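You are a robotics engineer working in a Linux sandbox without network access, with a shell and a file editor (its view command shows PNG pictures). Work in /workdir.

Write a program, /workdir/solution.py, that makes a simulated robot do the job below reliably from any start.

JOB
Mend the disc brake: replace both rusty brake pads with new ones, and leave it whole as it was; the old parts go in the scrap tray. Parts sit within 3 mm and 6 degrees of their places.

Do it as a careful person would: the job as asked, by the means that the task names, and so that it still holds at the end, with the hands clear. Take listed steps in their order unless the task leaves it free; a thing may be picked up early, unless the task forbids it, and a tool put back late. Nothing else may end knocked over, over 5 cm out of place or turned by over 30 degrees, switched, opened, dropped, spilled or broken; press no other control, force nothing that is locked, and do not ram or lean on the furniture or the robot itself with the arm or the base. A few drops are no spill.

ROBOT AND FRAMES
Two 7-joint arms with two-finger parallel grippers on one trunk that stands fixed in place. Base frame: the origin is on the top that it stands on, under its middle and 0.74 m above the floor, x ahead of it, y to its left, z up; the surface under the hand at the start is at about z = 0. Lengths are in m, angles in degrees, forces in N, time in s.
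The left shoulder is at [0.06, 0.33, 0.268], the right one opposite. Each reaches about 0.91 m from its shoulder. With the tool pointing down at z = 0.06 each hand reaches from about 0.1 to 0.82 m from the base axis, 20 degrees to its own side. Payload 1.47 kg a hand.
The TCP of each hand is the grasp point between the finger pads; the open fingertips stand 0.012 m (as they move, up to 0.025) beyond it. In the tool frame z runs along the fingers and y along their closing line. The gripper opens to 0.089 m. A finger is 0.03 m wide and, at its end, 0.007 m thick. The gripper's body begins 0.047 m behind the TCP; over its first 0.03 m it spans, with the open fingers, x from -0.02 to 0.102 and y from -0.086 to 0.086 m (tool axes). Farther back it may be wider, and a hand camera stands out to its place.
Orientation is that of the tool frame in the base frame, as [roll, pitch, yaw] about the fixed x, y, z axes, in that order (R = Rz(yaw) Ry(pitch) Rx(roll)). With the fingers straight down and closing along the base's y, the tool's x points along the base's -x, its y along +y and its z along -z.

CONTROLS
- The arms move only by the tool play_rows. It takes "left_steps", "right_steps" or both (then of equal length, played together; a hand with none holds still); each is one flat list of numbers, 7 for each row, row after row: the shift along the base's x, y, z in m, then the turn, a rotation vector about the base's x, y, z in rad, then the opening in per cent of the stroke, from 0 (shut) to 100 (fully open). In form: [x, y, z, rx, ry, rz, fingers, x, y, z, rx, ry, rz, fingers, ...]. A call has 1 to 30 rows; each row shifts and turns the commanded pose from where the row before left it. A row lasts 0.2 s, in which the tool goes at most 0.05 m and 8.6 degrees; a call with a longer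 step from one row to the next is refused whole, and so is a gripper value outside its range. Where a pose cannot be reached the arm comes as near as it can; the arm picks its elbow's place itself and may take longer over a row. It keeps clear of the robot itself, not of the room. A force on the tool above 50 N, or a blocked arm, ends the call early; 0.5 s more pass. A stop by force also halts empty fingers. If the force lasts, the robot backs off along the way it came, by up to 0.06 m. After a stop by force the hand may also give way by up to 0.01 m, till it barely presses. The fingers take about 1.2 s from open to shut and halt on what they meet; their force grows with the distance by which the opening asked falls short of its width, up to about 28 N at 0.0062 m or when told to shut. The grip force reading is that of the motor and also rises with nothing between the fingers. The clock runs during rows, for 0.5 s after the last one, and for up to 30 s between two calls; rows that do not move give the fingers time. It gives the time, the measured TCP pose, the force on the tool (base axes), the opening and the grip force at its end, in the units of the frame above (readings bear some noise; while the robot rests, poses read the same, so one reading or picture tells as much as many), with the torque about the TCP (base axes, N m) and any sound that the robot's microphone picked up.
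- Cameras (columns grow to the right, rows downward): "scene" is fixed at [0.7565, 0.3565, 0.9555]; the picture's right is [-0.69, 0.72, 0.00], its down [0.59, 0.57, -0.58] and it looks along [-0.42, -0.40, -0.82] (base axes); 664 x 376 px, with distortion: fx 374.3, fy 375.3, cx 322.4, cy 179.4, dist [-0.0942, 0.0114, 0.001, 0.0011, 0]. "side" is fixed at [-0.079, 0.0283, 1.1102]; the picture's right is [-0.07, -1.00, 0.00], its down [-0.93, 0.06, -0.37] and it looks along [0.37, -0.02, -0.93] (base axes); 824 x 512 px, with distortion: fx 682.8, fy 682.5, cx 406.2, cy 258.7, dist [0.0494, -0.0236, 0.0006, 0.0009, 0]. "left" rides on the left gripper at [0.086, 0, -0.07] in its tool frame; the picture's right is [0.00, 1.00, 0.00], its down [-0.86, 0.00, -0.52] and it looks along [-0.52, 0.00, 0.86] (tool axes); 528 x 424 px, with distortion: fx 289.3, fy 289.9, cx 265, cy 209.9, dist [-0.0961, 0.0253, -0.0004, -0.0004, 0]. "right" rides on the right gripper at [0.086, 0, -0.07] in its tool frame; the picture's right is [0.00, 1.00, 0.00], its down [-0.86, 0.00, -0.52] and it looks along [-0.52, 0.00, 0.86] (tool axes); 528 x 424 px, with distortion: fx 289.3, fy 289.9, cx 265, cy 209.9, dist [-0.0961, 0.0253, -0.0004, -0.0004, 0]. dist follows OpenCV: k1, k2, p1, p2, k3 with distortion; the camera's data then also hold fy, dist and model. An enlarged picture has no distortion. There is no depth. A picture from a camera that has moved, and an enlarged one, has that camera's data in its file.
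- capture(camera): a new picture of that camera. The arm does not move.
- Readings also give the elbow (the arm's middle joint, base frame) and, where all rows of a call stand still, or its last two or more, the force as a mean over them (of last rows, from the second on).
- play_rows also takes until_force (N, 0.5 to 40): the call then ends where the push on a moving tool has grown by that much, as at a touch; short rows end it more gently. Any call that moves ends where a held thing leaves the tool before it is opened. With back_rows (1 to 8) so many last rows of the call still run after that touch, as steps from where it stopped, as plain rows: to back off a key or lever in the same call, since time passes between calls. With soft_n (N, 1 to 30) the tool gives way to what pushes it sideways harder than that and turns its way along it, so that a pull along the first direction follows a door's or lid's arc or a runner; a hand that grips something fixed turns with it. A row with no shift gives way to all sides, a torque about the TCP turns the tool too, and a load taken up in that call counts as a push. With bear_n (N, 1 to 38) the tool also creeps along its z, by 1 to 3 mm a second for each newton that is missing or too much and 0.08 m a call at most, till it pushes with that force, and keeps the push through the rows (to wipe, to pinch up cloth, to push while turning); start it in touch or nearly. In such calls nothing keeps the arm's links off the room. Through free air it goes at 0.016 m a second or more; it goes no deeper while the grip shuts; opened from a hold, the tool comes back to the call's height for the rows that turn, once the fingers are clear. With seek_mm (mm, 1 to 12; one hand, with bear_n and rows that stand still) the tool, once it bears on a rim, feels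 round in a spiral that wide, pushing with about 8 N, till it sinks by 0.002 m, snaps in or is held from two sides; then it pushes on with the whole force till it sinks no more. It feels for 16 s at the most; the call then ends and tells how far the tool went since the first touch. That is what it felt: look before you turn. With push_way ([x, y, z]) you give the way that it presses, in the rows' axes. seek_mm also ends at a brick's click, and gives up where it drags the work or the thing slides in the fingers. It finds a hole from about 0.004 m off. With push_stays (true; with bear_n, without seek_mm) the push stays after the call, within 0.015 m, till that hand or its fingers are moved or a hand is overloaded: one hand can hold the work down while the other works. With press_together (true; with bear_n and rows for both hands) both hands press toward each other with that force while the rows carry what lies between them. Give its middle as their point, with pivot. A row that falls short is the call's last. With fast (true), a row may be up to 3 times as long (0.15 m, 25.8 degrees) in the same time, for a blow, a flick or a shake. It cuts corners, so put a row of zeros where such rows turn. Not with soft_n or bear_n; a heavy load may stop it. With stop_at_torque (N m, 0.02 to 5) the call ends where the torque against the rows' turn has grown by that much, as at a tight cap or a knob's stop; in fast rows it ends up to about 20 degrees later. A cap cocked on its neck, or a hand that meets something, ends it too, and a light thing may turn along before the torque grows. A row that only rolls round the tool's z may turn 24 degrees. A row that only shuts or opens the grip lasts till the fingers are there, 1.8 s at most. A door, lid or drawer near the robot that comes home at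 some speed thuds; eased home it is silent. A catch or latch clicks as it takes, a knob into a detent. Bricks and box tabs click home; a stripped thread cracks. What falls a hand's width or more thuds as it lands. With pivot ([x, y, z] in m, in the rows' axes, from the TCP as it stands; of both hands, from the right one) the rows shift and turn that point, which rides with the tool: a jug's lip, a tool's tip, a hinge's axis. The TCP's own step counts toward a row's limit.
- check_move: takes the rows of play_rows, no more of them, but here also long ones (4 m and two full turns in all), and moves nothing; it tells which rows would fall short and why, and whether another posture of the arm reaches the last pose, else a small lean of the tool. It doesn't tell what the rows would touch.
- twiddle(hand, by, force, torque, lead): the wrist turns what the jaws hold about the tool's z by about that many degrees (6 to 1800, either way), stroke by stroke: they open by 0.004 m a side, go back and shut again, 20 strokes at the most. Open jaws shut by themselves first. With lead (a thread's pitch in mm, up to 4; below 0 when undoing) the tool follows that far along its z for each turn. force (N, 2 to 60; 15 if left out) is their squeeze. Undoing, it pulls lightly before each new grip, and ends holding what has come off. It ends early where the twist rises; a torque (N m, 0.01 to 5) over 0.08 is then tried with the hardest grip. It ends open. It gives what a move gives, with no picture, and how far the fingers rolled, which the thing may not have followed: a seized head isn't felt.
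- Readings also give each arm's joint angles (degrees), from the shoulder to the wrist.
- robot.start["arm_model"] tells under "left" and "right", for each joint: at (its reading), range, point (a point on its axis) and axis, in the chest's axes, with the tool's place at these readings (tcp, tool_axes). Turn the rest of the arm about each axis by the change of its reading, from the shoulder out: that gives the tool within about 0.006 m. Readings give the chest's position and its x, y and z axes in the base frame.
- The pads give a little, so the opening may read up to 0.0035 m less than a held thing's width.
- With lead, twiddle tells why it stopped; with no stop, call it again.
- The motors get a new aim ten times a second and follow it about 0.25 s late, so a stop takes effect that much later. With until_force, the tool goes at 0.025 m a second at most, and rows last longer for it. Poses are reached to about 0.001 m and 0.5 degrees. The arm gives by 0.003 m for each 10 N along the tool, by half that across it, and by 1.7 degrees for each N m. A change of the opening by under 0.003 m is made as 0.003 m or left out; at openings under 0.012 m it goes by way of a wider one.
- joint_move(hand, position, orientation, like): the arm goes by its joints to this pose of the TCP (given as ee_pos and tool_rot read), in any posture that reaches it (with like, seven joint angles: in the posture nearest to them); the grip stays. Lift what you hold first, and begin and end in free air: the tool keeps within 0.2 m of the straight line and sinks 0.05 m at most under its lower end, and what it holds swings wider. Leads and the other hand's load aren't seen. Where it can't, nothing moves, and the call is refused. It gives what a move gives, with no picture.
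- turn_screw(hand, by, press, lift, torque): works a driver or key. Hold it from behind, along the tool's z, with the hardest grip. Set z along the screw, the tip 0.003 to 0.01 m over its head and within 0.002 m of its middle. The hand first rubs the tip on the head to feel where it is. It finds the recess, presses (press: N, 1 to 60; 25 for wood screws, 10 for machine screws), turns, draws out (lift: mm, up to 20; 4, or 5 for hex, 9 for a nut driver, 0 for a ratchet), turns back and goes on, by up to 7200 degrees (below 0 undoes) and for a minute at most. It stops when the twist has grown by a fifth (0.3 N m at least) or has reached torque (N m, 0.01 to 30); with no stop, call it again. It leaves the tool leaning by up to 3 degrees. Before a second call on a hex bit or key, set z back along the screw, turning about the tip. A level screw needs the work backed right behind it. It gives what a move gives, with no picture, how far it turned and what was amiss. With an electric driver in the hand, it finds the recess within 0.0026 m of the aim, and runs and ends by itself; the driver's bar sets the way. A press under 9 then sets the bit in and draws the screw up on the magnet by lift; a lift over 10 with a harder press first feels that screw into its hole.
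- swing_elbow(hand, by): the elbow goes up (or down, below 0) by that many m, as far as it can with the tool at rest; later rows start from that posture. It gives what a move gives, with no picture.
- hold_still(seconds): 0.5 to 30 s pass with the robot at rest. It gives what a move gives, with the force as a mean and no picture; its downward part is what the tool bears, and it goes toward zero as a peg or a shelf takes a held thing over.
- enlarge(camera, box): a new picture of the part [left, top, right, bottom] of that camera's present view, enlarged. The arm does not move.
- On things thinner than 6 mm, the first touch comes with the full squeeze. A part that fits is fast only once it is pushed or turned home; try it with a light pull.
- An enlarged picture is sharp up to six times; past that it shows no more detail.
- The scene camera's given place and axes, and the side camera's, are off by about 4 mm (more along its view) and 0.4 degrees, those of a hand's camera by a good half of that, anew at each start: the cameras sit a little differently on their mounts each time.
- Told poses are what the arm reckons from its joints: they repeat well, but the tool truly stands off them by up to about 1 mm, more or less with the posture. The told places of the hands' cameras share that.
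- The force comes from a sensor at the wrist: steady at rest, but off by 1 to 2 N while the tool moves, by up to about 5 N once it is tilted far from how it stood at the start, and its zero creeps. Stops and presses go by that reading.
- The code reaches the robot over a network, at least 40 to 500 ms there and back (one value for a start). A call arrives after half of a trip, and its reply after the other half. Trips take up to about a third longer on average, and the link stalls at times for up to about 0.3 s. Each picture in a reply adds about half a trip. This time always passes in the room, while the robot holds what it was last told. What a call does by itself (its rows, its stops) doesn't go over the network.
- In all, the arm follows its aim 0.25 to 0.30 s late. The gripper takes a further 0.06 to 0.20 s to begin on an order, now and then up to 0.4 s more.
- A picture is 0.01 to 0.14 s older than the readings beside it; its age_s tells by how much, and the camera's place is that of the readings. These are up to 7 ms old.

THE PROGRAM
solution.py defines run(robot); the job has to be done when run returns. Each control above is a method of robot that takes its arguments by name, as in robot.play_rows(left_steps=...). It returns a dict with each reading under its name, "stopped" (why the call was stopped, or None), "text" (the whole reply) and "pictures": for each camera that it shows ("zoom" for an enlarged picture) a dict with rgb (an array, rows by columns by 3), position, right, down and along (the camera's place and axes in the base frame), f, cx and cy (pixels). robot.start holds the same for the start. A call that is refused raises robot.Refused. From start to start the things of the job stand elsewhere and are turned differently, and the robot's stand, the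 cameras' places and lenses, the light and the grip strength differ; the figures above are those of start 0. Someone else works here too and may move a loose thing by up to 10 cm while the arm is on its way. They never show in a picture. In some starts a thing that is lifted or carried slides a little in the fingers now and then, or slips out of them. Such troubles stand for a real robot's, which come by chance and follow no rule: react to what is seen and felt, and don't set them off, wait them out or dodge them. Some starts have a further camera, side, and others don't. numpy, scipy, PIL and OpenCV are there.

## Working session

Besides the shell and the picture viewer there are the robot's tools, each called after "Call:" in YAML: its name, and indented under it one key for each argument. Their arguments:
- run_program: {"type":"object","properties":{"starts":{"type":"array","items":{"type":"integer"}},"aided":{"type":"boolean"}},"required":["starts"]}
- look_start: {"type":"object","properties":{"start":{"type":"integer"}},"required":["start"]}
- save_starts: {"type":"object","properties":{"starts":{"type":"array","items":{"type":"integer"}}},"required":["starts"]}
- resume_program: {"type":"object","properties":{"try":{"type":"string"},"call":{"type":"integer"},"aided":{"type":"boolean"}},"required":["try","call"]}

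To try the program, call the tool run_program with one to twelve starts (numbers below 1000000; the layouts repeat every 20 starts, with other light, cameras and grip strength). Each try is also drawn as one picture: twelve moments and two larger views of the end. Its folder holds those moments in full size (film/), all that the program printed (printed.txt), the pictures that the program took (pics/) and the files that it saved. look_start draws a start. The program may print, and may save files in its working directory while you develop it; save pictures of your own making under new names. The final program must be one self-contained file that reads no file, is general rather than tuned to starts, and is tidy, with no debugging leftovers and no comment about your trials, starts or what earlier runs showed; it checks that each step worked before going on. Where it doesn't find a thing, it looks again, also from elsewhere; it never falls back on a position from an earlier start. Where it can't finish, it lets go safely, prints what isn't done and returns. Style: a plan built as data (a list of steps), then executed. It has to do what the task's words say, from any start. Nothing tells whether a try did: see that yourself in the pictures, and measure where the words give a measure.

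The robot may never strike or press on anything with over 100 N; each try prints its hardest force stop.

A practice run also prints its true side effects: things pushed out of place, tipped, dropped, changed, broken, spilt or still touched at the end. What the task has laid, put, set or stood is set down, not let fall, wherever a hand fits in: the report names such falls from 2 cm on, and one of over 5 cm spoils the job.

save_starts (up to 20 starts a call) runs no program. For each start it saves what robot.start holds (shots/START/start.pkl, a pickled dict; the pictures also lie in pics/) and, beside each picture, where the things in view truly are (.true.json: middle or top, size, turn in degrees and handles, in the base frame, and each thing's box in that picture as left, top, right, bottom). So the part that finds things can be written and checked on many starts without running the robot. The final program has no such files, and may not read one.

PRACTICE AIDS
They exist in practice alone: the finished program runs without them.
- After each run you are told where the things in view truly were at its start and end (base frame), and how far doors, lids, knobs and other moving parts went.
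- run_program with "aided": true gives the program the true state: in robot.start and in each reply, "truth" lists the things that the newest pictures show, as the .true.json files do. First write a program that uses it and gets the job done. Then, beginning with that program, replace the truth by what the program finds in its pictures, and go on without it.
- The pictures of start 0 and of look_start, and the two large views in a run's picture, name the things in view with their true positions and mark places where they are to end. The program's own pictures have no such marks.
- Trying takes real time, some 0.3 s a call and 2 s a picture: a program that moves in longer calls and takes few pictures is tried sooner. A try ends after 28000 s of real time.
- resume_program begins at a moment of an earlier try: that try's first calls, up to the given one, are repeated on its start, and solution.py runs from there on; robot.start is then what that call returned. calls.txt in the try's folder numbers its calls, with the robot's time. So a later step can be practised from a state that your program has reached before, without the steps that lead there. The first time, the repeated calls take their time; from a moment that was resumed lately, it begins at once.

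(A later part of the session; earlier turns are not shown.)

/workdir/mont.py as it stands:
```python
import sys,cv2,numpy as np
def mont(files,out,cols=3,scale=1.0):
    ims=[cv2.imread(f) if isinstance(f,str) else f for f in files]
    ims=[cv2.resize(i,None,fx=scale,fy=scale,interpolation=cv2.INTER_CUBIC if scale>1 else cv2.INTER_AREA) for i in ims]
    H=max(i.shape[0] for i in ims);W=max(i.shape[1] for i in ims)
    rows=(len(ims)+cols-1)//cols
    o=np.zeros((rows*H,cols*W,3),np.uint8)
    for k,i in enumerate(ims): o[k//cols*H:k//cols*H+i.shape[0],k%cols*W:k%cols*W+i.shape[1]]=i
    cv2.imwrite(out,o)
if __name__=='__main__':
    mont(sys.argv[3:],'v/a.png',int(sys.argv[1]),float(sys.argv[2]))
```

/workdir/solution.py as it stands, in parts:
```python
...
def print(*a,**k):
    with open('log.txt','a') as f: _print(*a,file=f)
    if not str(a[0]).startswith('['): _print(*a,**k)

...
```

```bash
cd /workdir && cat src/30_models.py src/35_things.py; cat over.py; cat build.py; cat dbg.py
```

```text
# ---------------------------------------------------------------- the things, in their own frames

def blend(*weights):
    """A cue for edges that weighs red, green and blue."""
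    return lambda view: view.rgb @ np.float32(weights)


DARK, GREEN, BRASS = blend(-0.33, -0.33, -0.33), blend(-0.7, 1, -0.3), blend(0, 1, -1)

TOOL_DOWN = pose(roll=180, yaw=180)
CAMERA_ON_TOOL = pose((0.086, 0, -0.07), yaw=90, roll=-31.15)
OPEN_FINGERS = [lines([segment for side in (-1, 1) for segment in (
    ((0.0115, side * 0.04435, 0.0115), (-0.0105, side * 0.04435, 0.0115), (0, -side, 1)),
    ((-0.0142, side * 0.04435, 0.0076), (-0.0142, side * 0.04435, -0.0194), (-1, -side, 0)),
    ((0.0135, side * 0.047, 0.0134), (0.0135, side * 0.051, 0.0134), (0, 0, 1)),
    ((0.0155, side * 0.0517, 0.0106), (0.0155, side * 0.0517, -0.0014), (0, side, 0)),
    ((0.0155, side * 0.0526, -0.0054), (0.0155, side * 0.0526, -0.0214), (0, side, 0)))], DARK, 0.001)]


def tool_at(at, yaw=0, pitch=0):
    """The tool pointing down, then leaned and turned. At yaw 0 its camera is on the -x side."""
    return pose(at, yaw, pitch) @ TOOL_DOWN


def tool_yaw(tool):
    return heading(tool[:3, 1]) - 90


def lean(tool):
    return np.degrees(np.arccos(np.clip(-tool[2, 2], -1, 1)))


def on_tool(picture):
    """A hand camera's picture, placed in the tool's frame."""
    right, down, along = CAMERA_ON_TOOL[:3, :3].T
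    return dict(picture, position=CAMERA_ON_TOOL[:3, 3], right=right, down=down, along=along)


def camera_shift(pictures):
    """How far a hand's camera sits from its told place, in its own axes, judged by the open fingers."""
    fingers, support = fit(OPEN_FINGERS, [View(on_tool(picture)) for picture in pictures], pose(),
                           (0.003, 0.003, 0.003, 0, 0, 0), (0.006, 0.005, 0.003, 0.001, 0.001))
    return -fingers[:3, 3] @ CAMERA_ON_TOOL[:3, :3], support


# The brake: origin on the bench under the caliper, x along the pins away from their heads.
CALIPER_TOP, CALIPER_SIDE = 0.162, 0.0779
CALIPER_OUTLINE = mirrored([(0.040, 0.083), (0.0657, 0.0734), (CALIPER_SIDE, 0.1029), (CALIPER_SIDE, 0.1374),
                            (0.0587, 0.1572), (0.040, CALIPER_TOP)])
CALIPER_EDGES = [
    prism(CALIPER_OUTLINE, -0.0399, 0.0399, blend(1, -1, 0), 0.003).where(
        lambda x, y, z: np.where(z > 0.1565, abs(y) > 0.02, (abs(y) > 0.042) & (x < 0.02))),
    lines([((end * 0.026, side * 0.019, CALIPER_TOP), (end * 0.026, side * 0.038, CALIPER_TOP), (-end, 0, 0))
           for end in (-1, 1) for side in (-1, 1)]
          + [((-0.018, side * 0.0403, CALIPER_TOP), (0.018, side * 0.0403, CALIPER_TOP), (0, -side, 0))
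             for side in (-1, 1)], blend(0.6, 0.2, 0.2))]
CALIPER_LOOK = Pattern([
    (red, 1, np.concatenate([grid([-0.036, -0.012, 0.012, 0.036], [-0.048, 0.048], [0.159]),
                             grid([-0.036, -0.012, 0.012, 0.036], [-0.073, 0.073], [0.141]),
                             grid([-0.033, 0.033], [-0.03, 0.03], [CALIPER_TOP])])),
    (red, -1, np.concatenate([grid([0.047], np.linspace(-0.06, 0.06, 7), [CALIPER_TOP]),
                              grid([-0.03, -0.01, 0.01, 0.03], [-0.085, 0.085], [0.14])]))],
    (-0.036, 0.048, 0.159), 0.005)

# A pad: origin in the middle of its plate's foot, x toward its lining, z toward its tab.
PAD_WIDTH, PLATE_THICKNESS, TAB_WIDTH, TAB_MIDDLE, TAB_NECK = 0.0796, 0.005, 0.028, 0.088, 0.082
PAD_OUTLINE = mirrored([(0.0368, 0), (0.0398, 0.003), (0.0398, 0.0585), (0.0358, 0.0625), (0.017, 0.0625),
                        (0.0138, 0.0655), (0.0138, 0.1095), (0.0098, 0.1135)])
LINING_OUTLINE = mirrored([(0.0335, 0.002), (0.036, 0.0045), (0.036, 0.037), (0.020, 0.0425), (0.001, 0.0435)])
PAD_FACE = np.concatenate([grid([0], [-0.036, -0.02, -0.007, 0.007, 0.02, 0.036], [0.058]),
                           grid([0], [-0.01, 0.01], np.linspace(0.068, 0.108, 5))])
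PAD_SURROUND = np.concatenate([grid([0], [-0.036, -0.028, 0.028, 0.036], [0.072]),
                               grid([0], [-0.02, 0.02], np.linspace(0.075, 0.11, 4)),
                               grid([0], [-0.046, 0.046], [0.035, 0.047, 0.058]), grid([0], [-0.008, 0.008], [0.122])])
PAD_POINTS = grid([-0.0025, 0.0125], [-0.04, -0.02, 0, 0.02, 0.04], [0, 0.02, 0.04, 0.062])
TAB_ROOT = grid([-0.0025, 0.0025], [-0.009, 0, 0.009], [0.072, 0.078, 0.084])
RACK_PITCH = 0.076
PAD_BACK = grid([-0.0025], [-0.025, -0.012, 0.012, 0.025], [0.026, 0.034])


def pad_edges(cue, lining_shows=False, lowest=0, held=False):
    """A pad's outline above `lowest`, less what its lining or the fingers on its tab hide."""
    plate = prism(PAD_OUTLINE, -0.0025, 0.0025, cue).where(
        lambda x, y, z: (z >= max(lowest, 0.03 * lining_shows)) & ~(held & (z > 0.072) & (z < 0.113)))
    lining = prism(LINING_OUTLINE, 0.0025, 0.0125, DARK).where(lambda x, y, z: (z < 0.025) & (z >= lowest))
    return [plate, lining] if lining_shows and len(lining.at) else [plate]


def pad_pattern(colour, step=0.004):
    return Pattern([(colour, 1, PAD_FACE), (colour, -1, PAD_SURROUND)], (0, 0, 0.09), step)


# A pin: origin in the middle of its head's end, x toward its tip.
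PIN_LENGTH, HEAD_LENGTH, HEAD_WIDTH, SHANK_WIDTH = 0.105, 0.024, 0.014, 0.0055
PIN_POINTS = np.concatenate([grid([0, HEAD_LENGTH], [0], [-0.007]), grid(np.linspace(0.04, PIN_LENGTH, 6), [0], [-0.003])])
PIN_LOOK = Pattern([
    (brass, 0.6, grid(np.linspace(0.003, 0.021, 4), [-0.004, 0, 0.004], [0])),
    (brass, -0.8, np.concatenate([grid(np.linspace(0.002, 0.022, 4), [-0.0105, 0.0105], [0]),
                                  grid([-0.007, 0.031], [-0.005, 0.005], [0])])),
    (contrast, 0.4, grid(np.linspace(0.03, 0.1, 12), [-0.0015, 0.0015], [0])),
    (contrast, -0.2, grid(np.linspace(0.035, 0.1, 8), [-0.007, 0.007], [0]))],
    (0.012, 0, 0), 0.002)
HEAD_EDGES = [prism(circle(0.0068), 0.0006, HEAD_LENGTH, BRASS, 0.0012)]
GRIPPED_HEAD_EDGES = [ring(0.006, 0, BRASS).where(lambda x, y, z: z < 0.0045),
                      ring(0.007, HEAD_LENGTH, BRASS, 1).where(lambda x, y, z: z > 0.003)]

# The tray: origin on the bench under its middle, x along it.
FLOOR = 0.004
TRAY_LOOK = Pattern([
    (tray_yellow, 1, np.concatenate([frame(0.103, 0.06, 0.04), frame(0.06, 0.03, FLOOR, 0.03)])),
    (yellow, -1, frame(0.118, 0.076, 0.035))], (0, 0, FLOOR), 0.008)


def walls(half_x, half_y, height, thickness):
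    """The floor and walls of an open box, each as its lowest and highest corner."""
    x, y = half_x - thickness, half_y - thickness
    return [((-x, -y, 0), (x, y, FLOOR)),
            ((-half_x, -half_y, 0), (-x, half_y, height)), ((x, -half_y, 0), (half_x, half_y, height)),
            ((-half_x, -half_y, 0), (half_x, -y, height)), ((-half_x, y, 0), (half_x, half_y, height))]


BRAKE_BOXES = [((-0.07, -0.15, 0), (0.085, 0.15, 0.01)), ((-0.011, -0.132, 0), (0.011, 0.132, 0.1)),
               ((-0.042, -0.08, 0.07), (0.042, 0.08, CALIPER_TOP)), ((-0.065, -0.04, 0.085), (0.061, 0.04, 0.158)),
               ((-0.04, -0.06, 0), (0.085, 0.06, 0.085)), ((-0.135, -0.038, 0.13), (-0.04, 0.038, 0.158))]


@dataclass(eq=False)
class Thing:
    """Something that stands on the bench. `boxes` is the room that it takes up.

    It is looked for by its pattern, in its stance turned by any of the yaws; if it looks alike when turned half
    round, it is found with its x toward `facing`. `vantage` is the tool's pose for a close look at the point `aim`.
    """
    name: str
    boxes: list = ()
    pattern: Pattern = None
    enough: float = 1
    stance: np.ndarray = field(default_factory=pose)
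    yaws: range = range(0, 180, 5)
    facing: float = None
    vantage: np.ndarray = None
    aim: tuple = (0, 0, 0)
    zoom: float = 1

    def faced(self, placement):
        backward = self.facing is not None and abs(wrap(heading(placement[:3, 0]) - self.facing)) > 90
        return placement @ pose(yaw=180 * backward)

    def find(self, view, near, radius, slack=0.0, count=4):
        turns, height = [pose(yaw=yaw) @ self.stance for yaw in self.yaws], carry(self.stance, self.pattern.anchor)[2]
        found = []
        for placement, score in self.pattern.search([view], turns, [height], near, radius, count):
            if all(gap_between(placement, other) > 0.012 for other in found) and score > self.enough - slack - 0.1:  #DBG
                log("   find", self.name, par(placement), round(score, 2))  #DBG
            if score > self.enough - slack and all(gap_between(placement, other) > 0.012 for other in found):
                found.append(self.faced(placement))
        return found


BRAKE = Thing("the brake", BRAKE_BOXES, CALIPER_LOOK, 0.55, yaws=range(-42, 43, 6),
              vantage=tool_at((-0.05, 0, 0.3)), aim=(-0.05, 0, 0.15), zoom=1.5)
TRAY = Thing("the scrap tray", walls(0.11, 0.0675, 0.045, 0.005), TRAY_LOOK, 0.62, facing=-90,
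             vantage=tool_at((0.035, 0, 0.15), pitch=25))
RACKED_PAD = Thing("a new pad", [((-0.008, -0.04, 0), (0.008, 0.04, 0.063)), ((-0.003, -0.014, 0), (0.003, 0.014, 0.114))],
                   pad_pattern(green), 0.88, pose((0, 0, 0.01)), facing=180,
                   vantage=tool_at((0, 0, 0.185), pitch=-20), aim=(0, 0, 0.07), zoom=1.4)
LYING_PIN = Thing("a pin", (), PIN_LOOK, 0.72, pose((0, 0, 0.01), pitch=3), range(0, 360, 5))
RACK = Thing("the pad holder", [((-0.066, -0.066, 0), (0.066, 0.066, 0.006)), ((-0.05, -0.05, 0), (0.05, 0.05, 0.028))])
TABS = Thing("the tabs over the caliper", [((-0.026, -0.014, CALIPER_TOP), (0.026, 0.014, 0.21))])


def clearance(seen, points, ignoring=()):
    """The least distance from the points to the things seen; below 0 inside one of them."""
    least = np.inf
    for thing, placement in seen.items():
        local = carry(inv(placement), points)
        for low, high in () if thing in ignoring else thing.boxes:
            beyond = np.maximum(low - local, local - high)
            least = min(least, (np.linalg.norm(np.maximum(beyond, 0), axis=1) + np.minimum(beyond.max(1), 0)).min())
    return least


# ---------------------------------------------------------------- the parts and the ways to grip them

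STROKE = 0.089
GRIP_DEPTH = 0.013


def fingertips(opening):
    """How far the fingers, which swing on links, reach beyond the TCP."""
    return np.sqrt(0.055 ** 2 - (opening / 2 - 0.009) ** 2) - 0.03


@dataclass(eq=False)
class Grip:
    """The tool's pose in a part's frame, the part's width there, and how much wider the fingers open for it.

    The fingers may go `deeper` where there is room. A `makeshift` grip only serves to shift the part.
    """
    tool: np.ndarray
    width: float
    play: float
    deeper: float = 0
    makeshift: bool = False


def tab_grip(pitch, turned=False):
    """A grip on a pad's tab, with the camera on the side of the pad's back, or of its lining if `turned`."""
    return Grip(tool_at((0, 0, TAB_MIDDLE), 180 * turned, pitch) @ pose((0, 0, -GRIP_DEPTH)), TAB_WIDTH, 0.016)


def tip_grip(at, yaw, pitch, width, play, deeper, makeshift):
    """A grip with the lowest part of the fingertips at a point of the part."""
    corner = 0.011 * np.sign(pitch) * (abs(pitch) < 60)
    return Grip(tool_at(at, yaw, pitch) @ pose((corner, 0, -fingertips(width))), width, play, deeper, makeshift)


PULL_GRIPS = {turned: tab_grip(-35, turned) for turned in (False, True)}
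HEAD_GRIP = Grip(tool_at((0.005, 0, 0.013)), HEAD_WIDTH, 0.016)
FALLEN_PIN_GRIPS = [tip_grip((0.005, 0, -0.003), 0, 0, HEAD_WIDTH, 0.01, 0.007, False)] + [
    tip_grip(at, yaw + flip, pitch, width, 0.008, 0.005, True)
    for (at, yaw, width), flip, pitch in product((((0.012, 0, -0.003), 0, HEAD_WIDTH), ((0.05, 0, 0), 0, SHANK_WIDTH),
                                                  ((0.088, 0, 0.001), 0, SHANK_WIDTH)), (0, 180), (0, -15, -30, 15, 30))
] + [tip_grip((0.012, y, 0.004), yaw, pitch, HEAD_LENGTH, 0.01, 0.003, True)
     for (y, pitch), yaw in product(((0.011, 0), (-0.011, 0), (0, -15), (0, -30), (0, 15), (0, 30)), (90, -90))]
FALLEN_PAD_GRIPS = [tab_grip(pitch, turned) for pitch, turned in product(range(-30, 31, 15), (False, True))] + [
    Grip(tool_at((0, 0, z), flip, pitch) @ pose((0, 0, -fingertips(width))), width, play, 0.004,
         makeshift=z != TAB_NECK or not 45 <= pitch <= 105)
    for (z, width, play), flip, pitch in product(
        ((TAB_NECK, TAB_WIDTH, 0.016), (0.104, TAB_WIDTH, 0.012), (0.035, PAD_WIDTH, 0.009), (0.012, PAD_WIDTH, 0.009)),
        (0, 180), range(-165, 181, 15))
] + [Grip(pose((0, 0, 0.095), roll=roll) @ tool_at((0, 0, fingertips(PLATE_THICKNESS)), yaw), PLATE_THICKNESS, 0.016,
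          makeshift=True) for roll, yaw in product(range(-120, 121, 15), (90, -90))]


@dataclass(eq=False)
class Part:
    """Something that is carried, with points over its body, and how to find and grip it should it fall.

    `glimpse` shows where it may lie, to within `reach`. There its `pattern` is tried in all of the `turns` and
    `heights`, in views enlarged by `zoom`, and the best matches are put to the test with its `edges`.
    """
    name: str
    colour: callable
    points: np.ndarray
    grips: list
    glimpse: Thing
    reach: float
    zoom: float
    pattern: Pattern
    turns: list
    heights: np.ndarray
    edges: list
    freedom: tuple

    def find(self, views, near):
        """Its placements that the views bear out, the surest first."""
        matches = self.pattern.search(views, self.turns, self.heights, near, 1.7 * self.reach, 20)
        fits = [(*fit(self.edges, views, placement, self.freedom), score) for placement, score in matches if score > 0.35]
        fits = sorted(fits, key=lambda entry: -entry[1] - entry[2])
        for placement, support, score in fits[:3]: log("   fallen", self.name, par(placement), round(support, 2), round(score, 2))  #DBG
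        found, spine = [], np.linspace(self.pattern.anchor, self.points.mean(0), 4)
        for placement, support, _ in fits:
            apart = all(cdist(carry(placement, spine), carry(other, spine)).min() > 0.025 for other in found)
            if support > 0.65 and apart:
                found.append(placement)
        return found


TILTS = ((0, [0]), (25, range(0, 360, 60)), (50, range(0, 360, 36)), (72, range(0, 360, 30)), (90, range(0, 180, 30)))


def pad_part(name, colour, cue):
    patch = Pattern([(colour, 1, grid([-0.007, 0.007], [-0.007, 0.007], [0]))], (0, 0, 0), 0.008)
    turns = [pose(yaw=way, pitch=tilt) @ pose(yaw=yaw, pitch=90) for tilt, ways in TILTS
             for way in ways for yaw in range(0, 360, 15)]
    turns += [pose(yaw=yaw, pitch=pitch) for yaw, pitch in product(range(0, 180, 10), (0, 12, -12))]
    return Part(name, colour, PAD_POINTS, FALLEN_PAD_GRIPS, Thing(name, (), patch, 0.7, pose((0, 0, 0.02)), range(1)),
                0.07, 1.2, pad_pattern(colour, 0.007), turns, np.arange(0.005, 0.25, 0.02),
                pad_edges(cue, lowest=0.045), (0.01, 0.01, 0.01, 15, 15, 15))


RUSTY_PAD, NEW_PAD = pad_part("a rusty pad", rusty, rusty), pad_part("a new pad", green, GREEN)
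PIN = Part("a pin", brass, PIN_POINTS, FALLEN_PIN_GRIPS, LYING_PIN, 0.02, 2.4, PIN_LOOK,
           [pose(yaw=yaw, pitch=pitch) for yaw, pitch in product(range(0, 360, 5), (3, 15, -10))],
           np.arange(0.007, 0.04, 0.006), HEAD_EDGES, (0.003, 0.003, 0.003, 0, 1, 1))

# drops right over the caliper
import random as _random
def _drop(spy,kw):
    job=_state.get('job'); step=_state.get('step')
    if job is None: return
    if 'rng' not in _state: _state['rng']=_random.Random(str(spy.start['left_ee_pos'])+SALT); _state['dropped']=set()
    rng=_state['rng']; side='left' if 'left_steps' in kw else 'right'; hand=getattr(job,side); key=side+'_steps'
    if not hand.load or step in _state['dropped'] or not any(w in step for w in WHERE): return
    rows=np.array(kw[key]).reshape(-1,7)
    at=hand.held[:3,3]+np.cumsum(rows[:,:3],0)-job.seen[BRAKE][:3,3]
    ok=[k for k,a in enumerate(at) if np.hypot(*a[:2])<0.09 and a[2]>0.19]
    if not ok or rng.random()>0.6: return
    _state['dropped'].add(step); k=rng.choice(ok)
    rows=rows[:k+3].copy(); wide=min(100,100*(hand.load.grip.width+0.01)/STROKE); rows[k:,6]=wide
    def go(rows):
        _state['n']+=1; return spy._r.play_rows(**{key:[float(v) for v in np.ravel(rows)]})
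    go(rows); go([[0]*6+[wide]]*2); r=dict(go([[0]*6+[0]]))
    log('DROPPED',hand.load.part.name,'at',r[side+'_ee_pos'],'width',r[side+'_gripper_width'])
    r['stopped']='the held thing left the tool'; return r
DROP=_drop; WHERE=('scrap','fit'); SALT='a'
LAST=[s.what for s in PLAN].index('fit the second new pad')
import glob,sys,re,base64
s=''.join(open(f).read() for f in sorted(glob.glob('/workdir/src/*.py')))
if 'final' in sys.argv:
    s=''.join(l for l in s.splitlines(True) if '#DBG' not in l)
else:
    s+=open('/workdir/dbg.py').read()
    for a in sys.argv[1:]:
        s+='\n'+(open(a).read() if a.endswith('.py') else 'RESUME=%r\n'%base64.b64encode(open(a,'rb').read()))
open('/workdir/solution.py','w').write(s)
compile(s,'solution.py','exec'); print(len(s.splitlines()),'lines')


import pickle as _pickle
np.set_printoptions(precision=4, suppress=True, linewidth=200)
def par(P):
    return np.r_[P[:3,3]*1000,Rotation.from_matrix(P[:3,:3]).as_euler('xyz',degrees=True)].round(1)
_state={'n':0,'t':0}
def log(*a): print(f"[{_state['n']} {_state['t']:.0f}s]",*a,flush=True)
class Spy:
    def __init__(s,r):
        s._r=r; s.start=dict(r.start); s.Refused=r.Refused
        if 'left_ee_pos' not in s.start: s.start.update(r.hold_still(seconds=0.5)); _state['extra']=1
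        s.start.setdefault('arm_model',{'left':{'point':[[0.06,0.33,0]]},'right':{'point':[[0.06,-0.33,0]]}})
        s.last=s.start
    def __getattr__(s,name):
        f=getattr(s._r,name)
        def g(**kw):
            if name=='play_rows' and DROP:
                r=DROP(s,kw)
                if r: s.last=r; return r
            r=f(**kw); _state['n']+=1
            if 'clock' in r: s.last=r; _state['t']=r['clock']
            if r.get('stopped'): log('   STOP',r['stopped'][:110],[(r[h+'_ee_pos'],r[h+'_force'],r[h+'_gripper_width']) for h in('left','right') if h+'_steps' in kw])
            if name in('capture','enlarge'):
                p=dict(list(r['pictures'].values())[0]); p['truth']=r.get('truth'); p['cam']=kw['camera']
                p['state']={k:v for k,v in s.last.items() if k not in('pictures','truth','text')}
                _pickle.dump(p,open('p%03d.pkl'%_state['n'],'wb'))
            return r
        return g
import base64 as _b64, io as _io
RESUME=None
LAST=99
DROP=None
def _things(): return {k:v for k,v in globals().items() if isinstance(v,(Thing,Part))}
def _dump(job):
    names={id(v):k for k,v in _things().items()}
    class P(_pickle.Pickler):
        def persistent_id(s,o):
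            if id(o) in names and isinstance(o,(Thing,Part)): return names[id(o)]
            if o is job.left: return 'left'
            if o is job.right: return 'right'
            if o is job.seen: return 'seen'
            if isinstance(o,(Load,View,Grip)): return (type(o).__name__,{k:v for k,v in vars(o).items() if k!='rgb'})
    f=_io.BytesIO()
    P(f).dump(dict(seen=dict(job.seen),job=vars(job),hands=[{k:v for k,v in vars(h).items() if k not in('robot','readings','rest','lookouts')} for h in(job.left,job.right)]))
    return f.getvalue()
def mark(job,step):
    log('==',step.what); _state['job']=job; _state['step']=step.what
    _pickle.dump((_state['n'],([i for i,s in enumerate(PLAN) if s is step]+[0])[0],_dump(job)),open('state%03d.pkl'%_state['n'],'wb'))
def restore(job):
    if RESUME is None: return 0
    n,index,blob=_pickle.loads(_b64.b64decode(RESUME)); _state['n']=n+_state.get('extra',0)
    class U(_pickle.Unpickler):
        def persistent_load(s,p):
            if isinstance(p,tuple):
                o=object.__new__(globals()[p[0]]); vars(o).update(p[1]); return o
            return getattr(job,p) if p in('left','right','seen') else globals()[p]
    d=U(_io.BytesIO(blob)).load()
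    job.seen.update(d['seen']); vars(job).update(d['job'])
    for h,v in zip((job.left,job.right),d['hands']): vars(h).update(v)
    return index
_print=print
def print(*a,**k):
    with open('log.txt','a') as f: _print(*a,file=f)
    if not str(a[0]).startswith('['): _print(*a,**k)
```

```bash
cd /workdir && ls runs | tail -12; cat lg.sh; cat l2.py; cat pm.py; ls runs/039_start70 | head -30; grep -n "" runs/039_start70/log.txt | sed -n '1,400p' | grep -v "find\|STOP" | cut -c1-210 | awk '/scrap the near/{f=1} f' | head -120
```

```text
036_start46
036_start47
036_start55
036_start58
037_start47
038_start47
039_start61
039_start63
039_start66
039_start70
039_start72
039_start79
#!/bin/bash
# lg.sh run [from-pattern]
sed -n "/${2:-== scrap the near}/,\$p" runs/$1/log.txt | grep -v "   find\|brake right\|brake left\|pad seated" | sed 's/stopped in row \([0-9]*\) ([a-z]* hand): /r\1 /; s/the force on the tool changed by as much as was asked.*\[(\[/touch [([/; s/\(\.[0-9][0-9][0-9][0-9]\)[0-9]*/\1/g' | cut -c1-${3:-210}
import sys,re,pickle,os
# log with truth of the nearest moved part after each spot
run=sys.argv[1]; start=sys.argv[2]; name=sys.argv[3] if len(sys.argv)>3 else 'new brake'
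on=False; shown=0
for l in open(f'runs/{run}/log.txt'):
    on=on or start in l
    if not on or '   find' in l or 'brake right' in l or 'brake left' in l or 'pad seated' in l: continue
    l=re.sub(r'stopped in row (\d+) \(\w+ hand\): ',r'r\1 ',l.rstrip()); l=re.sub(r'the force on the tool changed by as much as was asked.*\[\(\[','touch [([',l)
    l=re.sub(r'(\.\d{3})\d+',r'\1',l); l=re.sub(r' +',' ',l)
    if 'fallen' in l:
        shown+=1
        if shown>1: continue
    else: shown=0
    m=re.match(r'\[(\d+) ',l)
    if m and ' spot ' in l:
        f=f'runs/{run}/p{int(m[1]):03d}.pkl'
        if os.path.exists(f):
            t=pickle.load(open(f,'rb')).get('truth') or []; t=t['things'] if isinstance(t,dict) else t
            l+=' T '+str([(x['centre'],x['yaw'],x['tilt']) for x in t if name in x['name'] and x['tilt']>3])
    print(l[:190])
import sys,pickle,cv2,numpy as np
from mont import mont
ims=[]
for a in sys.argv[3:]:
    r,n=a.split(':'); p=pickle.load(open(f'runs/{r}/p{int(n):03d}.pkl','rb'))
    im=np.ascontiguousarray((255*(p['rgb'][:,:,::-1]/255)**0.8).astype(np.uint8)); cv2.putText(im,a,(5,20),0,0.6,(255,0,255),2); ims.append(im)
    t=p.get('truth') or []; t=t['things'] if isinstance(t,dict) else t
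    h=p['cam']; print(a,p['state'][h+'_ee_pos'],p['state'][h+'_tool_rot'],p['state'][h+'_ft_torque'],[(x['name'][:3],x['centre'],x['yaw'],x['tilt']) for x in t if ('new br' in x['name'] or 'pin'==x['name'][-3:] and x['centre'][2]<0.12 or 'rusty' in x['name']) and x['tilt']>0])
mont(ims,'v/a.png',int(sys.argv[1]),float(sys.argv[2]))
calls.txt
film
film.png
log.txt
p003.pkl
p004.pkl
p008.pkl
p009.pkl
p011.pkl
p032.pkl
p034.pkl
p054.pkl
p056.pkl
p074.pkl
p076.pkl
p105.pkl
p107.pkl
p132.pkl
p134.pkl
p150.pkl
p152.pkl
p170.pkl
p173.pkl
p176.pkl
p179.pkl
p182.pkl
p185.pkl
p188.pkl
p191.pkl
p194.pkl
68:[150 199s] == scrap the near rusty pad
71:[152 200s] brake right [390.8 -75.6   0.9   0.   -0.2   0.1] 1.0
72:[152 200s] there 1.0
73:[165 217s] DROPPED a rusty pad at [0.36, -0.0749, 0.3446] width 0.0
74:[166 222s] LOST a rusty pad [368.1 -75.7 246.8  -0.3  -0.3  -0.5] the held thing left the tool
75:scrap the near rusty pad: a rusty pad slipped out of the fingers
77:[170 230s] tray growth 0.0 rim 0.9868984
78:[170 230s] == scrap the near rusty pad
81:[173 236s] brake right [391.  -75.3   0.8   0.   -0.2   0.1] 1.0
82:[173 236s] there 0.0
90:[185 244s]    spot [ 0.4132 -0.0787  0.18  ] 3
91:[185 244s]    fallen a rusty pad [413.4 -73.2  96.7  -1.4   0.2 179.5] 0.75 0.75
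92:[185 244s]    fallen a rusty pad [413.4 -73.2  96.7  -1.4   0.2 179.5] 0.75 0.75
93:[185 244s]    fallen a rusty pad [ 410.5 -132.3  208.1  126.7   -0.7  178. ] 0.52 0.55
94:[194 260s]    spot [ 0.4132 -0.0787  0.18  ] 3
95:[194 260s]    fallen a rusty pad [413.4 -74.8  97.   -0.1  -0.4   1. ] 0.59 0.69
96:[194 260s]    fallen a rusty pad [ 413.4  -74.8   97.     0.2    0.4 -179. ] 0.58 0.66
97:[194 260s]    fallen a rusty pad [413.4 -74.8  97.   -0.2  -0.4   1. ] 0.58 0.65
98:[203 276s]    spot [ 0.255  -0.2683  0.02  ] 3
99:[203 276s]    fallen a rusty pad [ 282.6 -266.5   13.2  134.4   89.7  -12. ] 0.98 0.86
100:[203 276s]    fallen a rusty pad [ 282.6 -266.5   13.2  127.5   89.8  -18.9] 0.98 0.86
101:[203 276s]    fallen a rusty pad [ 282.6 -266.5   13.2  128.3   89.8  -18.1] 0.98 0.86
102:[204 276s] grip 148 0.0796 True [ 256.8 -283.6   28.2 -179.8  -14.8 -146.4] 0.015438484849496722
112:[237 346s]    spot [ 0.1831 -0.0078  0.02  ] 3
113:[237 346s]    fallen a rusty pad [ 175.2  -31.4   11.8 -110.    88.1  -31.6] 0.98 0.85
114:[237 346s]    fallen a rusty pad [ 175.2  -31.4   11.8 -110.2   88.1  -31.8] 0.98 0.85
115:[237 346s]    fallen a rusty pad [ 175.2  -31.4   11.8 -110.1   88.1  -31.8] 0.98 0.85
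116:[238 346s] grip 51 0.028 False [191.1  49.3  35.6 178.2   0.6  78.4] 0.013163411090123681
117:[260 394s] pad in hand [-11.3   0.3   6.8   0.   -2.7  -0.2] [389.6  29.2 209.5  -0.   -9.5  89.7] tool [ 15.8  -0.2  93.5 180.    2.7   0.2] 0.5970149253731343
120:[265 403s] pad in hand [ 3.  -0.1  3.5 -0.1 -4.3 -0. ] [ 493.8 -341.9   64.7   -0.2  -32.2   96. ] tool [  19.5   -0.3   88.8 -179.9    7.     0.3] 0.746268656716418
121:[272 416s] laid 18.718904276078273 0.07797437409597492 [ 500.1 -384.9   36.7  179.9  -25.5   96.3] [-2.6 -0.3  9.2]
122:[274 419s] unwind [92.1, -50.3, -104.0, 125.0, -31.3, 54.3, -88.7]
123:[277 426s] by joints [ 320.4 -219.5  399.7 -179.8  -19.8 -179.9] [55.7, -23.2, -28.5, 106.7, -1.1, 111.2, -149.5]
125:[281 431s] tray growth 0.20314854 rim 0.99798393
126:[281 431s] == scrap the far rusty pad
129:[284 436s] brake right [390.8 -75.2   0.8   0.   -0.2   0. ] 1.0
130:[284 436s] there 1.0
133:[301 463s] pad in hand [-6.   1.4 -1.6  0.2  4.1  0.4] [ 489.8 -294.2   87.6   -0.4  -55.9   96.5] tool [  6.6  -0.8 101.  179.9  30.9  -0.2] 0.8985507246376812
135:[306 472s] laid 55.87907901227605 0.08988364874630493 [ 494.4 -337.8   48.2 -179.9  -24.9   96.3] [-0.4 -0.5 -0.1]
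138:[313 480s] tray growth 0.21168262 rim 0.9969863
139:[313 480s] == clear the right hand
140:[315 484s] == fit the first new pad
143:[317 488s] brake left [388.5 -74.1   1.1   0.    0.1   0.2] 1.0
144:[317 488s] there 0.0
145:[317 488s] there 0.0
149:[321 496s] racked pad True [361.4 223.9   9.8  -0.2   0.3 177.5] 0.9454545454545454
150:[337 514s] DROPPED a new pad at [0.4068, -0.076, 0.345] width 0.0
151:[338 524s] LOST a new pad [ 411.8  -75.5  245.2   -0.1   -0.2 -179.4] the held thing left the tool
152:fit the first new pad: a new pad slipped out of the fingers
155:[341 527s] brake left [388.1 -74.1   1.3  -0.    0.1   0.2] 1.0
156:[341 527s] pad seated near [ 0.  0.  0.  0.  0. -0.] 0.0 0.0
157:[341 527s] pad seated far [ 0.  0.  0. -0.  0. -0.] 0.0 0.0
158:[341 527s] == fit the first new pad
161:[343 528s] brake left [388.1 -74.2   1.4  -0.    0.1   0.2] 1.0
162:[343 528s] there 0.0
163:[343 528s] there 0.0
168:[355 539s]    spot [0.465 0.221 0.02 ] 3
169:[355 539s]    fallen a new pad [436.1 220.5   9.5   0.5  -0.4 176.8] 0.78 0.58
170:[355 539s]    fallen a new pad [436.1 220.5   9.5  -0.5   0.4  -3.2] 0.78 0.58
171:[355 539s]    fallen a new pad [ 439.5  271.4  115.  -130.8    5.4  173.2] 0.46 0.43
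172:[364 554s]    spot [0.465 0.221 0.02 ] 3
173:[364 554s]    fallen a new pad [437.1 220.9   8.5   0.3  -0.4 177.1] 0.9 0.71
174:[364 554s]    fallen a new pad [437.1 220.9   8.5  -0.3   0.4  -2.9] 0.9 0.63
175:[364 554s]    fallen a new pad [418.8 219.6   8.3  -4.3  20.2  -6.1] 0.38 0.52
176:[367 565s]    spot [0.685 0.324 0.02 ] 1
177:[376 577s]    spot [0.685 0.324 0.02 ] 3
178:[376 577s]    spot [ 0.53  -0.136  0.02 ] 0
179:[377 577s] unwind [49.3, 32.1, -77.0, 85.8, 31.2, 87.1, 112.0]
180:[380 591s] by joints [ 320.3  220.5  400.3 -179.8  -19.7 -179.8] [64.7, -25.9, -34.6, 106.8, -3.3, 111.3, -145.7]
181:[386 604s]    spot [ 0.53  -0.136  0.02 ] 2
182:[386 604s]    fallen a new pad [ 542.9 -181.6   11.3   90.3   88.9 -174.3] 1.0 0.85
183:[386 604s]    fallen a new pad [ 542.9 -181.6   11.3   89.9   88.9 -174.8] 1.0 0.85
184:[386 604s]    fallen a new pad [ 542.9 -181.6   11.5   96.3   88.6 -168.4] 1.0 0.84
185:[387 604s] grip 194 0.0796 True [ 541.7 -165.6   26.4 -178.9   15.    95.6] 0.001756121985752983
194:[414 657s] unwind [152.2, -22.4, -80.5, 103.8, -6.6, 96.0, -134.2]
195:[416 662s] by joints [ 320.1  219.5  400.1  179.8  -20.1 -179.7] [64.7, -25.4, -34.7, 106.6, -3.1, 111.6, -145.7]
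196:[424 669s]    spot [0.1833 0.0067 0.02  ] 3
197:[424 669s]    fallen a new pad [203.8 -18.6  11.7  14.6  88.3 155.4] 1.0 0.87
198:[424 669s]    fallen a new pad [203.8 -18.6  11.6  14.5  88.3 155.4] 1.0 0.87
199:[424 669s]    fallen a new pad [203.8 -18.6  11.6  14.3  88.3 155.2] 1.0 0.87
200:[425 669s] grip 51 0.028 False [ 140.9   32.8   38.7 -179.6   -1.6  140.9] 0.016757930161273936
201:[447 715s] pad in hand [   6.2   -0.1  -12.    -0.5   -0.3 -179.9] [ 388.7 -199.1  194.6   -0.4    6.9   90.2] tool [  6.7  -1.1 113.  179.5  -0.3 179.9] 0.4896551724137931
202:[452 725s] pad in hand [   1.2    0.6   -2.8   -0.5    1.3 -179.9] [ 366.7  -73.8  185.9   -0.3    1.1 -180. ] tool [ -8.2   0.7 115.6 180.   -1.6  -0.2] 0.7313432835820896
203:[453 731s] short [359.8 -73.5 301.5 180.   -1.5   0. ] [364.8 -74.5 300.8 179.6  -0.6  84.6] [7.5, 88.8, 133.5, 91.3, -87.6, 134.0, -175.3]
204:fit the first new pad: the left arm fell short of its aim
205:[453 731s] == fit the first new pad
206:[454 732s] short [364.8 -74.5 365.  179.6  -0.6  84.6] [365.6 -73.5 310.3 179.9  -1.   84.8] [8.8, 87.9, 134.6, 89.1, -87.9, 135.6, -175.5]
207:fit the first new pad: the left arm fell short of its aim
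208:[454 732s] == fit the first new pad
209:[455 733s] short [365.6 -73.5 365.  179.9  -1.   84.8] [365.3 -72.9 318.6 179.9  -0.9  85.3] [9.0, 86.7, 134.9, 88.0, -87.2, 135.8, -175.1]
210:fit the first new pad: the left arm fell short of its aim
211:[455 733s] == fit the first new pad
212:[460 740s] pad in hand [   6.5   -0.3   -4.5    1.3    9.6 -179.2] [405.4 -73.6 182.1   1.2   9.9   1. ] tool [  -5.6    1.6  120.9 -178.9    8.1  179.2] 0.6206896551724138
214:[469 756s] pad down [-0.3  0.3 38.  -0.1  0.2  0. ] [-0.5 -6.1 -2.3]
215:[471 758s] pad in hand [  13.4    2.     6.6   -0.2   14.2 -179.5] [398.2 -71.3 193.1   1.1  14.2   1.1] tool [  -9.7   -0.2  115.4 -178.3   -6.2   -1.4] 0.8283582089552238
216:[472 764s] short [ 419.3  -73.7  308.4 -178.3   -6.3  178.8] [ 420.3  -71.4  307.6 -178.4   -5.2  167.6] [86.9, 82.3, -129.4, 77.7, 91.7, 135.3, 175.1]
217:fit the first new pad: the left arm fell short of its aim
218:[472 764s] == fit the first new pad
219:[473 766s] short [ 420.3  -71.4  365.  -178.4   -5.2  167.6] [ 418.8  -69.3  324.9 -178.4   -5.   167.1] [86.9, 79.0, -128.5, 75.4, 89.2, 134.9, 175.1]
220:fit the first new pad: the left arm fell short of its aim
221:[473 766s] == fit the first new pad
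222:[474 768s] short [ 418.8  -69.3  365.  -178.4   -5.   167.1] [ 418.6  -69.7  325.  -178.4   -5.1  167.1] [87.6, 78.0, -127.1, 75.3, 87.8, 133.8, 175.2]
223:fit the first new pad: the left arm fell short of its aim
224:[474 768s] == fit the first new pad
225:[480 782s] pad in hand [  7.9   0.4  -4.9   0.5  10.4 180. ] [403.5 -74.9 181.1   0.3  10.7   0.2] tool [  -4.4    1.7  121.4 -178.     4.2  178.7] 0.6482758620689655
227:[488 796s] pad down [-1.8 -1.1 55.9 -0.3  0.3  0.1] [ 0.1 -3.3 -0.2]
228:[490 797s] pad in hand [  12.5    0.4    7.9    0.7   13.6 -179.6] [398.2 -72.3 193.5   1.4  13.7   0.8] tool [ -10.4   -0.1  114.3 -178.3   -9.5   -1.6] 0.8507462686567164
229:[496 812s] pad down [-1.  -0.  -0.8 -0.1 -0.2 -0. ] [-0.1 -0.4  4.1]
230:[498 814s] unwind [83.9, 91.5, -131.2, 82.5, 102.0, 140.0, -173.8]
231:[501 821s] by joints [ 319.4  220.1  399.9 -179.8  -19.8 -179.9] [65.4, -26.2, -35.0, 107.0, -3.4, 111.2, -145.3]
233:[504 825s] brake left [388.2 -73.8   1.    0.1   0.1   0.2] 0.995049504950495
234:[504 825s] pad seated near [0. 0. 0. 0. 0. 0.] 0.0 0.0
235:[504 825s] pad seated far [-0.2  0.4 -0.4  0.2 -0.2  0. ] 0.9666666666666667 1.0
236:[504 825s] == fit the second new pad
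238:[506 826s] brake left [388.1 -73.9   1.1   0.1   0.2   0.2] 1.0
239:[506 826s] there 0.0
241:[508 832s] racked pad False [437.7 220.1   9.1  -0.2   0.7 177.5] 0.9545454545454546
242:[524 850s] DROPPED a new pad at [0.3774, -0.0231, 0.3455] width 0.0
243:[525 858s] LOST a new pad [379.1 -20.9 245.9   0.4   0.6  31. ] the held thing left the tool
244:fit the second new pad: a new pad slipped out of the fingers
```

```bash
cd /workdir && python3 pm.py 3 0.8 039_start70:447 039_start70:452 039_start70:460 039_start70:471 039_start70:480 039_start70:490; python3 l2.py 039_start70 "DROPPED a new pad at [0.3774" | head -70
```

```text
039_start70:447 [0.389, -0.1788, 0.3059] [179.9, -7.2, -89.9] [0.03, -0.08, -0.01] [('new', [0.389, -0.197, 0.252], -180.0, 7), ('rus', [0.499, -0.378, 0.012], 6.0, 90), ('rus', [0.49, -0.303, 0.022], 6.0, 79)]
039_start70:452 [0.3727, -0.0751, 0.3016] [179.7, -0.5, 179.8] [-0.12, -0.04, 0.01] [('new', [0.361, -0.075, 0.242], 90.0, 1), ('rus', [0.499, -0.378, 0.012], 6.0, 90), ('rus', [0.49, -0.303, 0.022], 6.0, 79)]
039_start70:460 [0.4208, -0.0743, 0.3021] [-179.9, -1.9, -180.0] [-0.03, -0.07, 0.02] [('new', [0.408, -0.074, 0.243], 90.0, 1), ('rus', [0.499, -0.378, 0.012], 6.0, 90), ('rus', [0.49, -0.303, 0.022], 6.0, 79)]
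039_start70:471 [0.4171, -0.0733, 0.3073] [-177.6, 8.0, -0.4] [-0.06, 0.01, 0.02] [('new', [0.417, -0.071, 0.247], -90.0, 14), ('rus', [0.499, -0.378, 0.012], 6.0, 90), ('rus', [0.49, -0.303, 0.022], 6.0, 79)]
039_start70:480 [0.4218, -0.0739, 0.3013] [-178.1, -6.5, 178.8] [0.01, -0.07, 0.01] [('new', [0.407, -0.075, 0.243], 89.0, 1), ('rus', [0.499, -0.378, 0.012], 6.0, 90), ('rus', [0.49, -0.303, 0.022], 6.0, 79)]
039_start70:490 [0.4153, -0.075, 0.307] [-177.3, 4.3, -1.0] [-0.03, -0.03, 0.02] [('new', [0.417, -0.073, 0.248], -90.0, 14), ('rus', [0.499, -0.378, 0.012], 6.0, 90), ('rus', [0.49, -0.303, 0.022], 6.0, 79)]
[524 850s] DROPPED a new pad at [0.377, -0.023, 0.345] width 0.0
[525 858s] LOST a new pad [379.1 -20.9 245.9 0.4 0.6 31. ] the held thing left the tool
fit the second new pad: a new pad slipped out of the fingers
[528 862s] == fit the second new pad
[530 863s] there 0.0
[536 867s] spot [ 0.412 -0.063 0.18 ] 1 T [([0.091, 0.108, 0.008], -142.0, 90)]
[545 878s] spot [ 0.412 -0.063 0.18 ] 3 T [([0.091, 0.108, 0.008], -142.0, 90)]
[545 878s] fallen a new pad [413.3 -74.5 96.2 0. -0.5 -0.7] 0.7 0.64
[557 896s] spot [0.12 0.123 0.02 ] 3 T [([0.091, 0.108, 0.008], -142.0, 90)]
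[557 896s] fallen a new pad [125.7 64.2 2.2 30.9 88.9 158.9] 1.0 0.86
[558 896s] grip 28 0.028 False [ 79.7 123.6 27.4 -179.4 -16. 127.8] 0.003
[566 916s] STOP r15 touch [([0.079, 0.123, 0.027], [-0.4, 0.6, 1.1], 0.044)]
[566 916s] touched [-0.2 -0.5 0.1 0.2 -0.2 0. ]
[580 942s] short [ 389.1 -189. 303.8 179.9 -7. -89.8] [ 389.2 -189.5 219.4 179.9 -17. -89.7] [175.2, -59.2, -91.3, 95.4, -59.1, 69.1, -0.7]
fit the second new pad: the left arm fell short of its aim
[580 942s] == fit the second new pad
[581 943s] short [ 389.2 -189.5 345. 179.9 -17. -89.7] [ 390.7 -188.1 241. 180. -17. -89.5] [175.3, -57.8, -90.0, 93.5, -57.4, 71.2, -1.3]
fit the second new pad: the left arm fell short of its aim
[581 943s] == fit the second new pad
[582 944s] short [ 390.7 -188.1 345. 180. -17. -89.5] [ 392.4 -187.3 253.3 179.9 -17.1 -89.4] [175.4, -52.7, -92.9, 92.5, -51.5, 69.2, -4.0]
fit the second new pad: the left arm fell short of its aim
[582 944s] == fit the second new pad
[583 945s] short [ 392.4 -187.3 345. 179.9 -17.1 -89.4] [ 393.1 -187.1 264.3 -179.8 -17.5 -89. ] [175.1, -52.0, -92.1, 92.0, -51.1, 69.6, -3.8]
fit the second new pad: the left arm fell short of its aim
[583 945s] == fit the second new pad
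[584 946s] short [ 393.1 -187.1 345. -179.8 -17.5 -89. ] [ 394. -187.1 273.5 -179.8 -17.5 -89. ] [175.4, -50.2, -92.9, 91.0, -48.8, 69.7, -5.0]
fit the second new pad: the left arm fell short of its aim
[584 946s] == fit the second new pad
[585 947s] short [ 394. -187.1 345. -179.8 -17.5 -89. ] [ 394.4 -186.2 281.8 -179.8 -17.5 -89. ] [175.5, -49.7, -92.4, 90.0, -48.2, 70.7, -5.4]
fit the second new pad: the left arm fell short of its aim
[585 947s] == fit the second new pad
[586 948s] short [ 394.4 -186.2 345. -179.8 -17.5 -89. ] [ 395.5 -185.9 290.1 -179.7 -17.9 -88.5] [175.2, -48.1, -93.0, 89.7, -46.6, 70.1, -5.8]
fit the second new pad: the left arm fell short of its aim
[586 948s] == fit the second new pad
[587 949s] short [ 395.5 -185.9 345. -179.7 -17.9 -88.5] [ 397.8 -184.3 300.1 -179.7 -18. -88.5] [175.3, -46.6, -93.5, 88.5, -44.7, 70.7, -7.0]
fit the second new pad: the left arm fell short of its aim
[587 949s] == fit the second new pad
[589 951s] short [ 366.2 -74.4 345. 180. -0.1 -179.8] [ 391.5 -155.8 317.9 -179.9 -13.9 -110.8] [175.5, -49.2, -89.3, 82.7, -42.5, 83.3, -30.5]
fit the second new pad: the left arm fell short of its aim
[589 951s] == clear the left hand
[595 958s] STOP r8 touch [([0.143, 0.011, 0.111], [-0.2, 0.0, -2.1], 0.028)]
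Not done: fit the second new pad; clear the left hand; start the left pin; advance the left pin; press the left pin home; start the right pin; advance the right pin; press the right pin home
```

View /workdir/v/a.png

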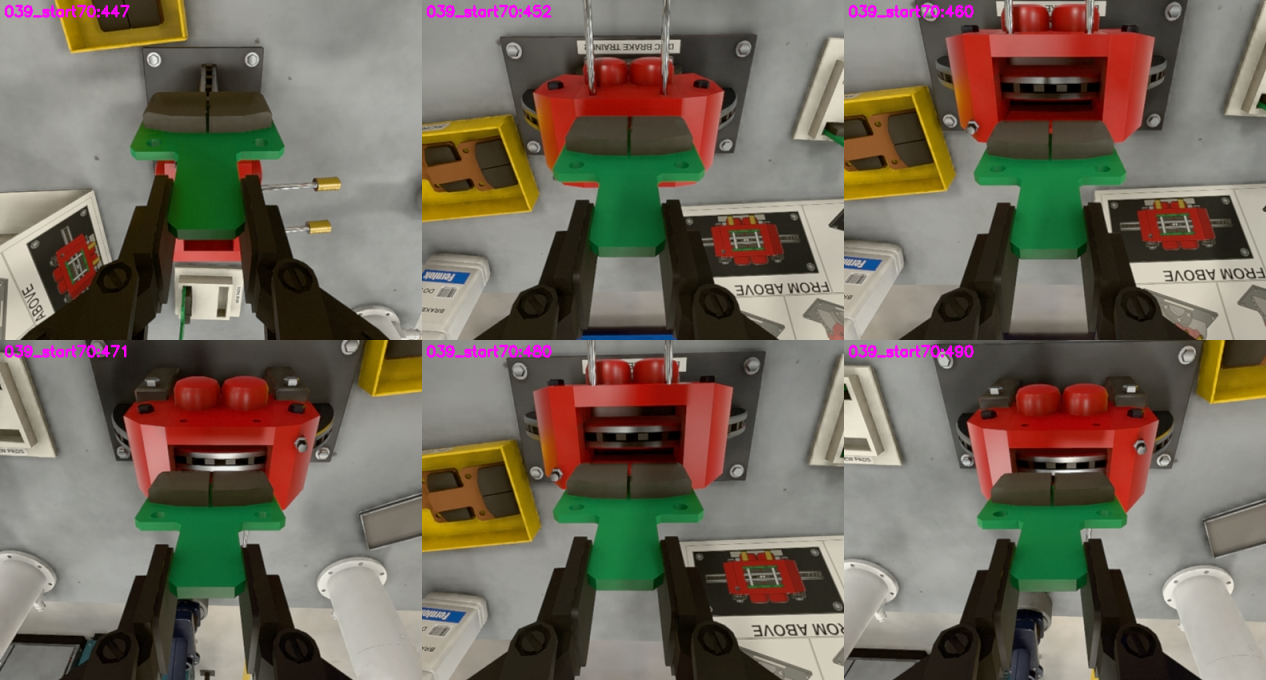

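```bash
cd /workdir && cat ed.py && cp -r src src_v8 && cat > sw.py <<'EOF'
def run(robot):
    r=robot.hold_still(seconds=0.5)
    print('start',r['left_joint angles'],r['left_elbow'],r['left_ee_pos'])
    for k in range(3):
        try:
            r=robot.swing_elbow(hand='left',by=0.3)
            print(r['left_joint angles'],r['left_elbow'],r['left_ee_pos'],r['left_tool_rot'],r['clock'],r['stopped'],r['text'][:200])
        except robot.Refused as e: print('refused',e)
EOF
cp sw.py solution.py; sed -n '578,584p;451,455p' runs/039_start70/calls.txt | cut -c1-200
```

```text
def sub(f,a,b):
    s=open(f).read(); assert s.count(a)==1,(f,a,s.count(a)); open(f,'w').write(s.replace(a,b))
def cut(f,a,b,new=''):
    s=open(f).read(); i=s.index(a); j=s.index(b,i); open(f,'w').write(s[:i]+new+s[j:])
G='src/10_geometry.py'; N='src/20_engine.py'; R='src/25_search.py'; M='src/30_models.py'
T='src/35_things.py'; H='src/40_hands.py'; S='src/50_steps.py'; P='src/60_plan.py'
451 724.7 s play_rows
452 724.9 s enlarge
453 730.8 s play_rows
454 731.8 s play_rows
455 732.7 s play_rows
578 939.9 s play_rows
579 940.7 s play_rows
580 941.6 s play_rows
581 942.9 s play_rows
582 943.9 s play_rows
583 944.8 s play_rows
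584 945.8 s play_rows
```

Call:
resume_program:
  try: "039_start70"
  call: 580
  aided: true

```text
start 70: the program ran to its end; ended at 946 s after 4 calls; force stops 0; side effects: bp dish was pushed out of place; bp pad1 is still touched; picture: runs/040_start70/film.png
truly, at the start (base frame, m): new brake pad middle [0.366, 0.224, 0.067], turned -93.0 degrees; new brake pad middle [0.432, 0.221, 0.067], turned 87.0 degrees; retaining pin middle [0.378, -0.047, 0.15], turned -90.0 degrees; retaining pin middle [0.378, -0.103, 0.15], turned -90.0 degrees; rusty brake pad middle [0.372, -0.075, 0.153], turned -90.0 degrees; rusty brake pad middle [0.408, -0.075, 0.153], turned 90.0 degrees; scrap tray inside top [0.494, -0.338, 0.004], turned -83.0 degrees; pin dish middle [0.27, -0.34, 0.006], turned -90.0 degrees; scrap tray middle [0.494, -0.338, 0.023], turned -83.0 degrees; pad holder middle [0.392, 0.223, 0.014], turned -93.0 degrees
truly, at the end (base frame, m): new brake pad middle [0.408, -0.075, 0.153], turned 90.0 degrees; new brake pad middle [0.389, -0.194, 0.166], turned 0.0 degrees; retaining pin middle [0.31, -0.048, 0.145], turned -88.0 degrees; retaining pin middle [0.31, -0.103, 0.145], turned -89.0 degrees; rusty brake pad middle [0.499, -0.378, 0.012], turned 6.0 degrees; rusty brake pad middle [0.49, -0.303, 0.022], turned 6.0 degrees; scrap tray inside top [0.495, -0.337, 0.004], turned -84.0 degrees; scrap tray middle [0.495, -0.337, 0.023], turned -84.0 degrees; pin dish middle [0.22, -0.381, 0.006], turned -65.0 degrees; brake fluid bottle middle [0.71, -0.395, 0.109], turned -98.0 degrees
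start [175.2, -59.1, -91.4, 95.4, -59.1, 69.1, -0.7] [0.316, 0.2991, 0.4168] [0.3887, -0.1895, 0.2194]
[175.3, -57.9, -92.4, 95.5, -57.8, 68.1, -1.2] [0.3131, 0.298, 0.4219] [0.3888, -0.1896, 0.2193] [-180.0, -16.9, -89.8] 943.8 None clock: 943.8
left_ee_pos: [0.3888, -0.1896, 0.2193]
left_tool_rot: [-180.0, -16.9, -89.8]
left_force: [-0.6, 0.5, -1.7]
left_ft_torque: [-0.05, -0.11, 0.05]
left_gripper_width: 0.0282
left_finger_forc
[175.3, -57.9, -92.4, 95.4, -57.8, 68.2, -1.2] [0.3131, 0.298, 0.4219] [0.3888, -0.1895, 0.2194] [-180.0, -16.9, -89.8] 944.7 None clock: 944.7
left_ee_pos: [0.3888, -0.1895, 0.2194]
left_tool_rot: [-180.0, -16.9, -89.8]
left_force: [-0.6, 0.4, -1.8]
left_ft_torque: [-0.04, -0.11, 0.05]
left_gripper_width: 0.0282
left_finger_forc
[175.3, -57.9, -92.4, 95.4, -57.8, 68.2, -1.2] [0.3131, 0.298, 0.4219] [0.3888, -0.1895, 0.2194] [-180.0, -16.9, -89.8] 945.7 None clock: 945.7
left_ee_pos: [0.3888, -0.1895, 0.2194]
left_tool_rot: [-180.0, -16.9, -89.8]
left_force: [-0.7, 0.4, -1.7]
left_ft_torque: [-0.03, -0.12, 0.06]
left_gripper_width: 0.0282
left_finger_forc
```

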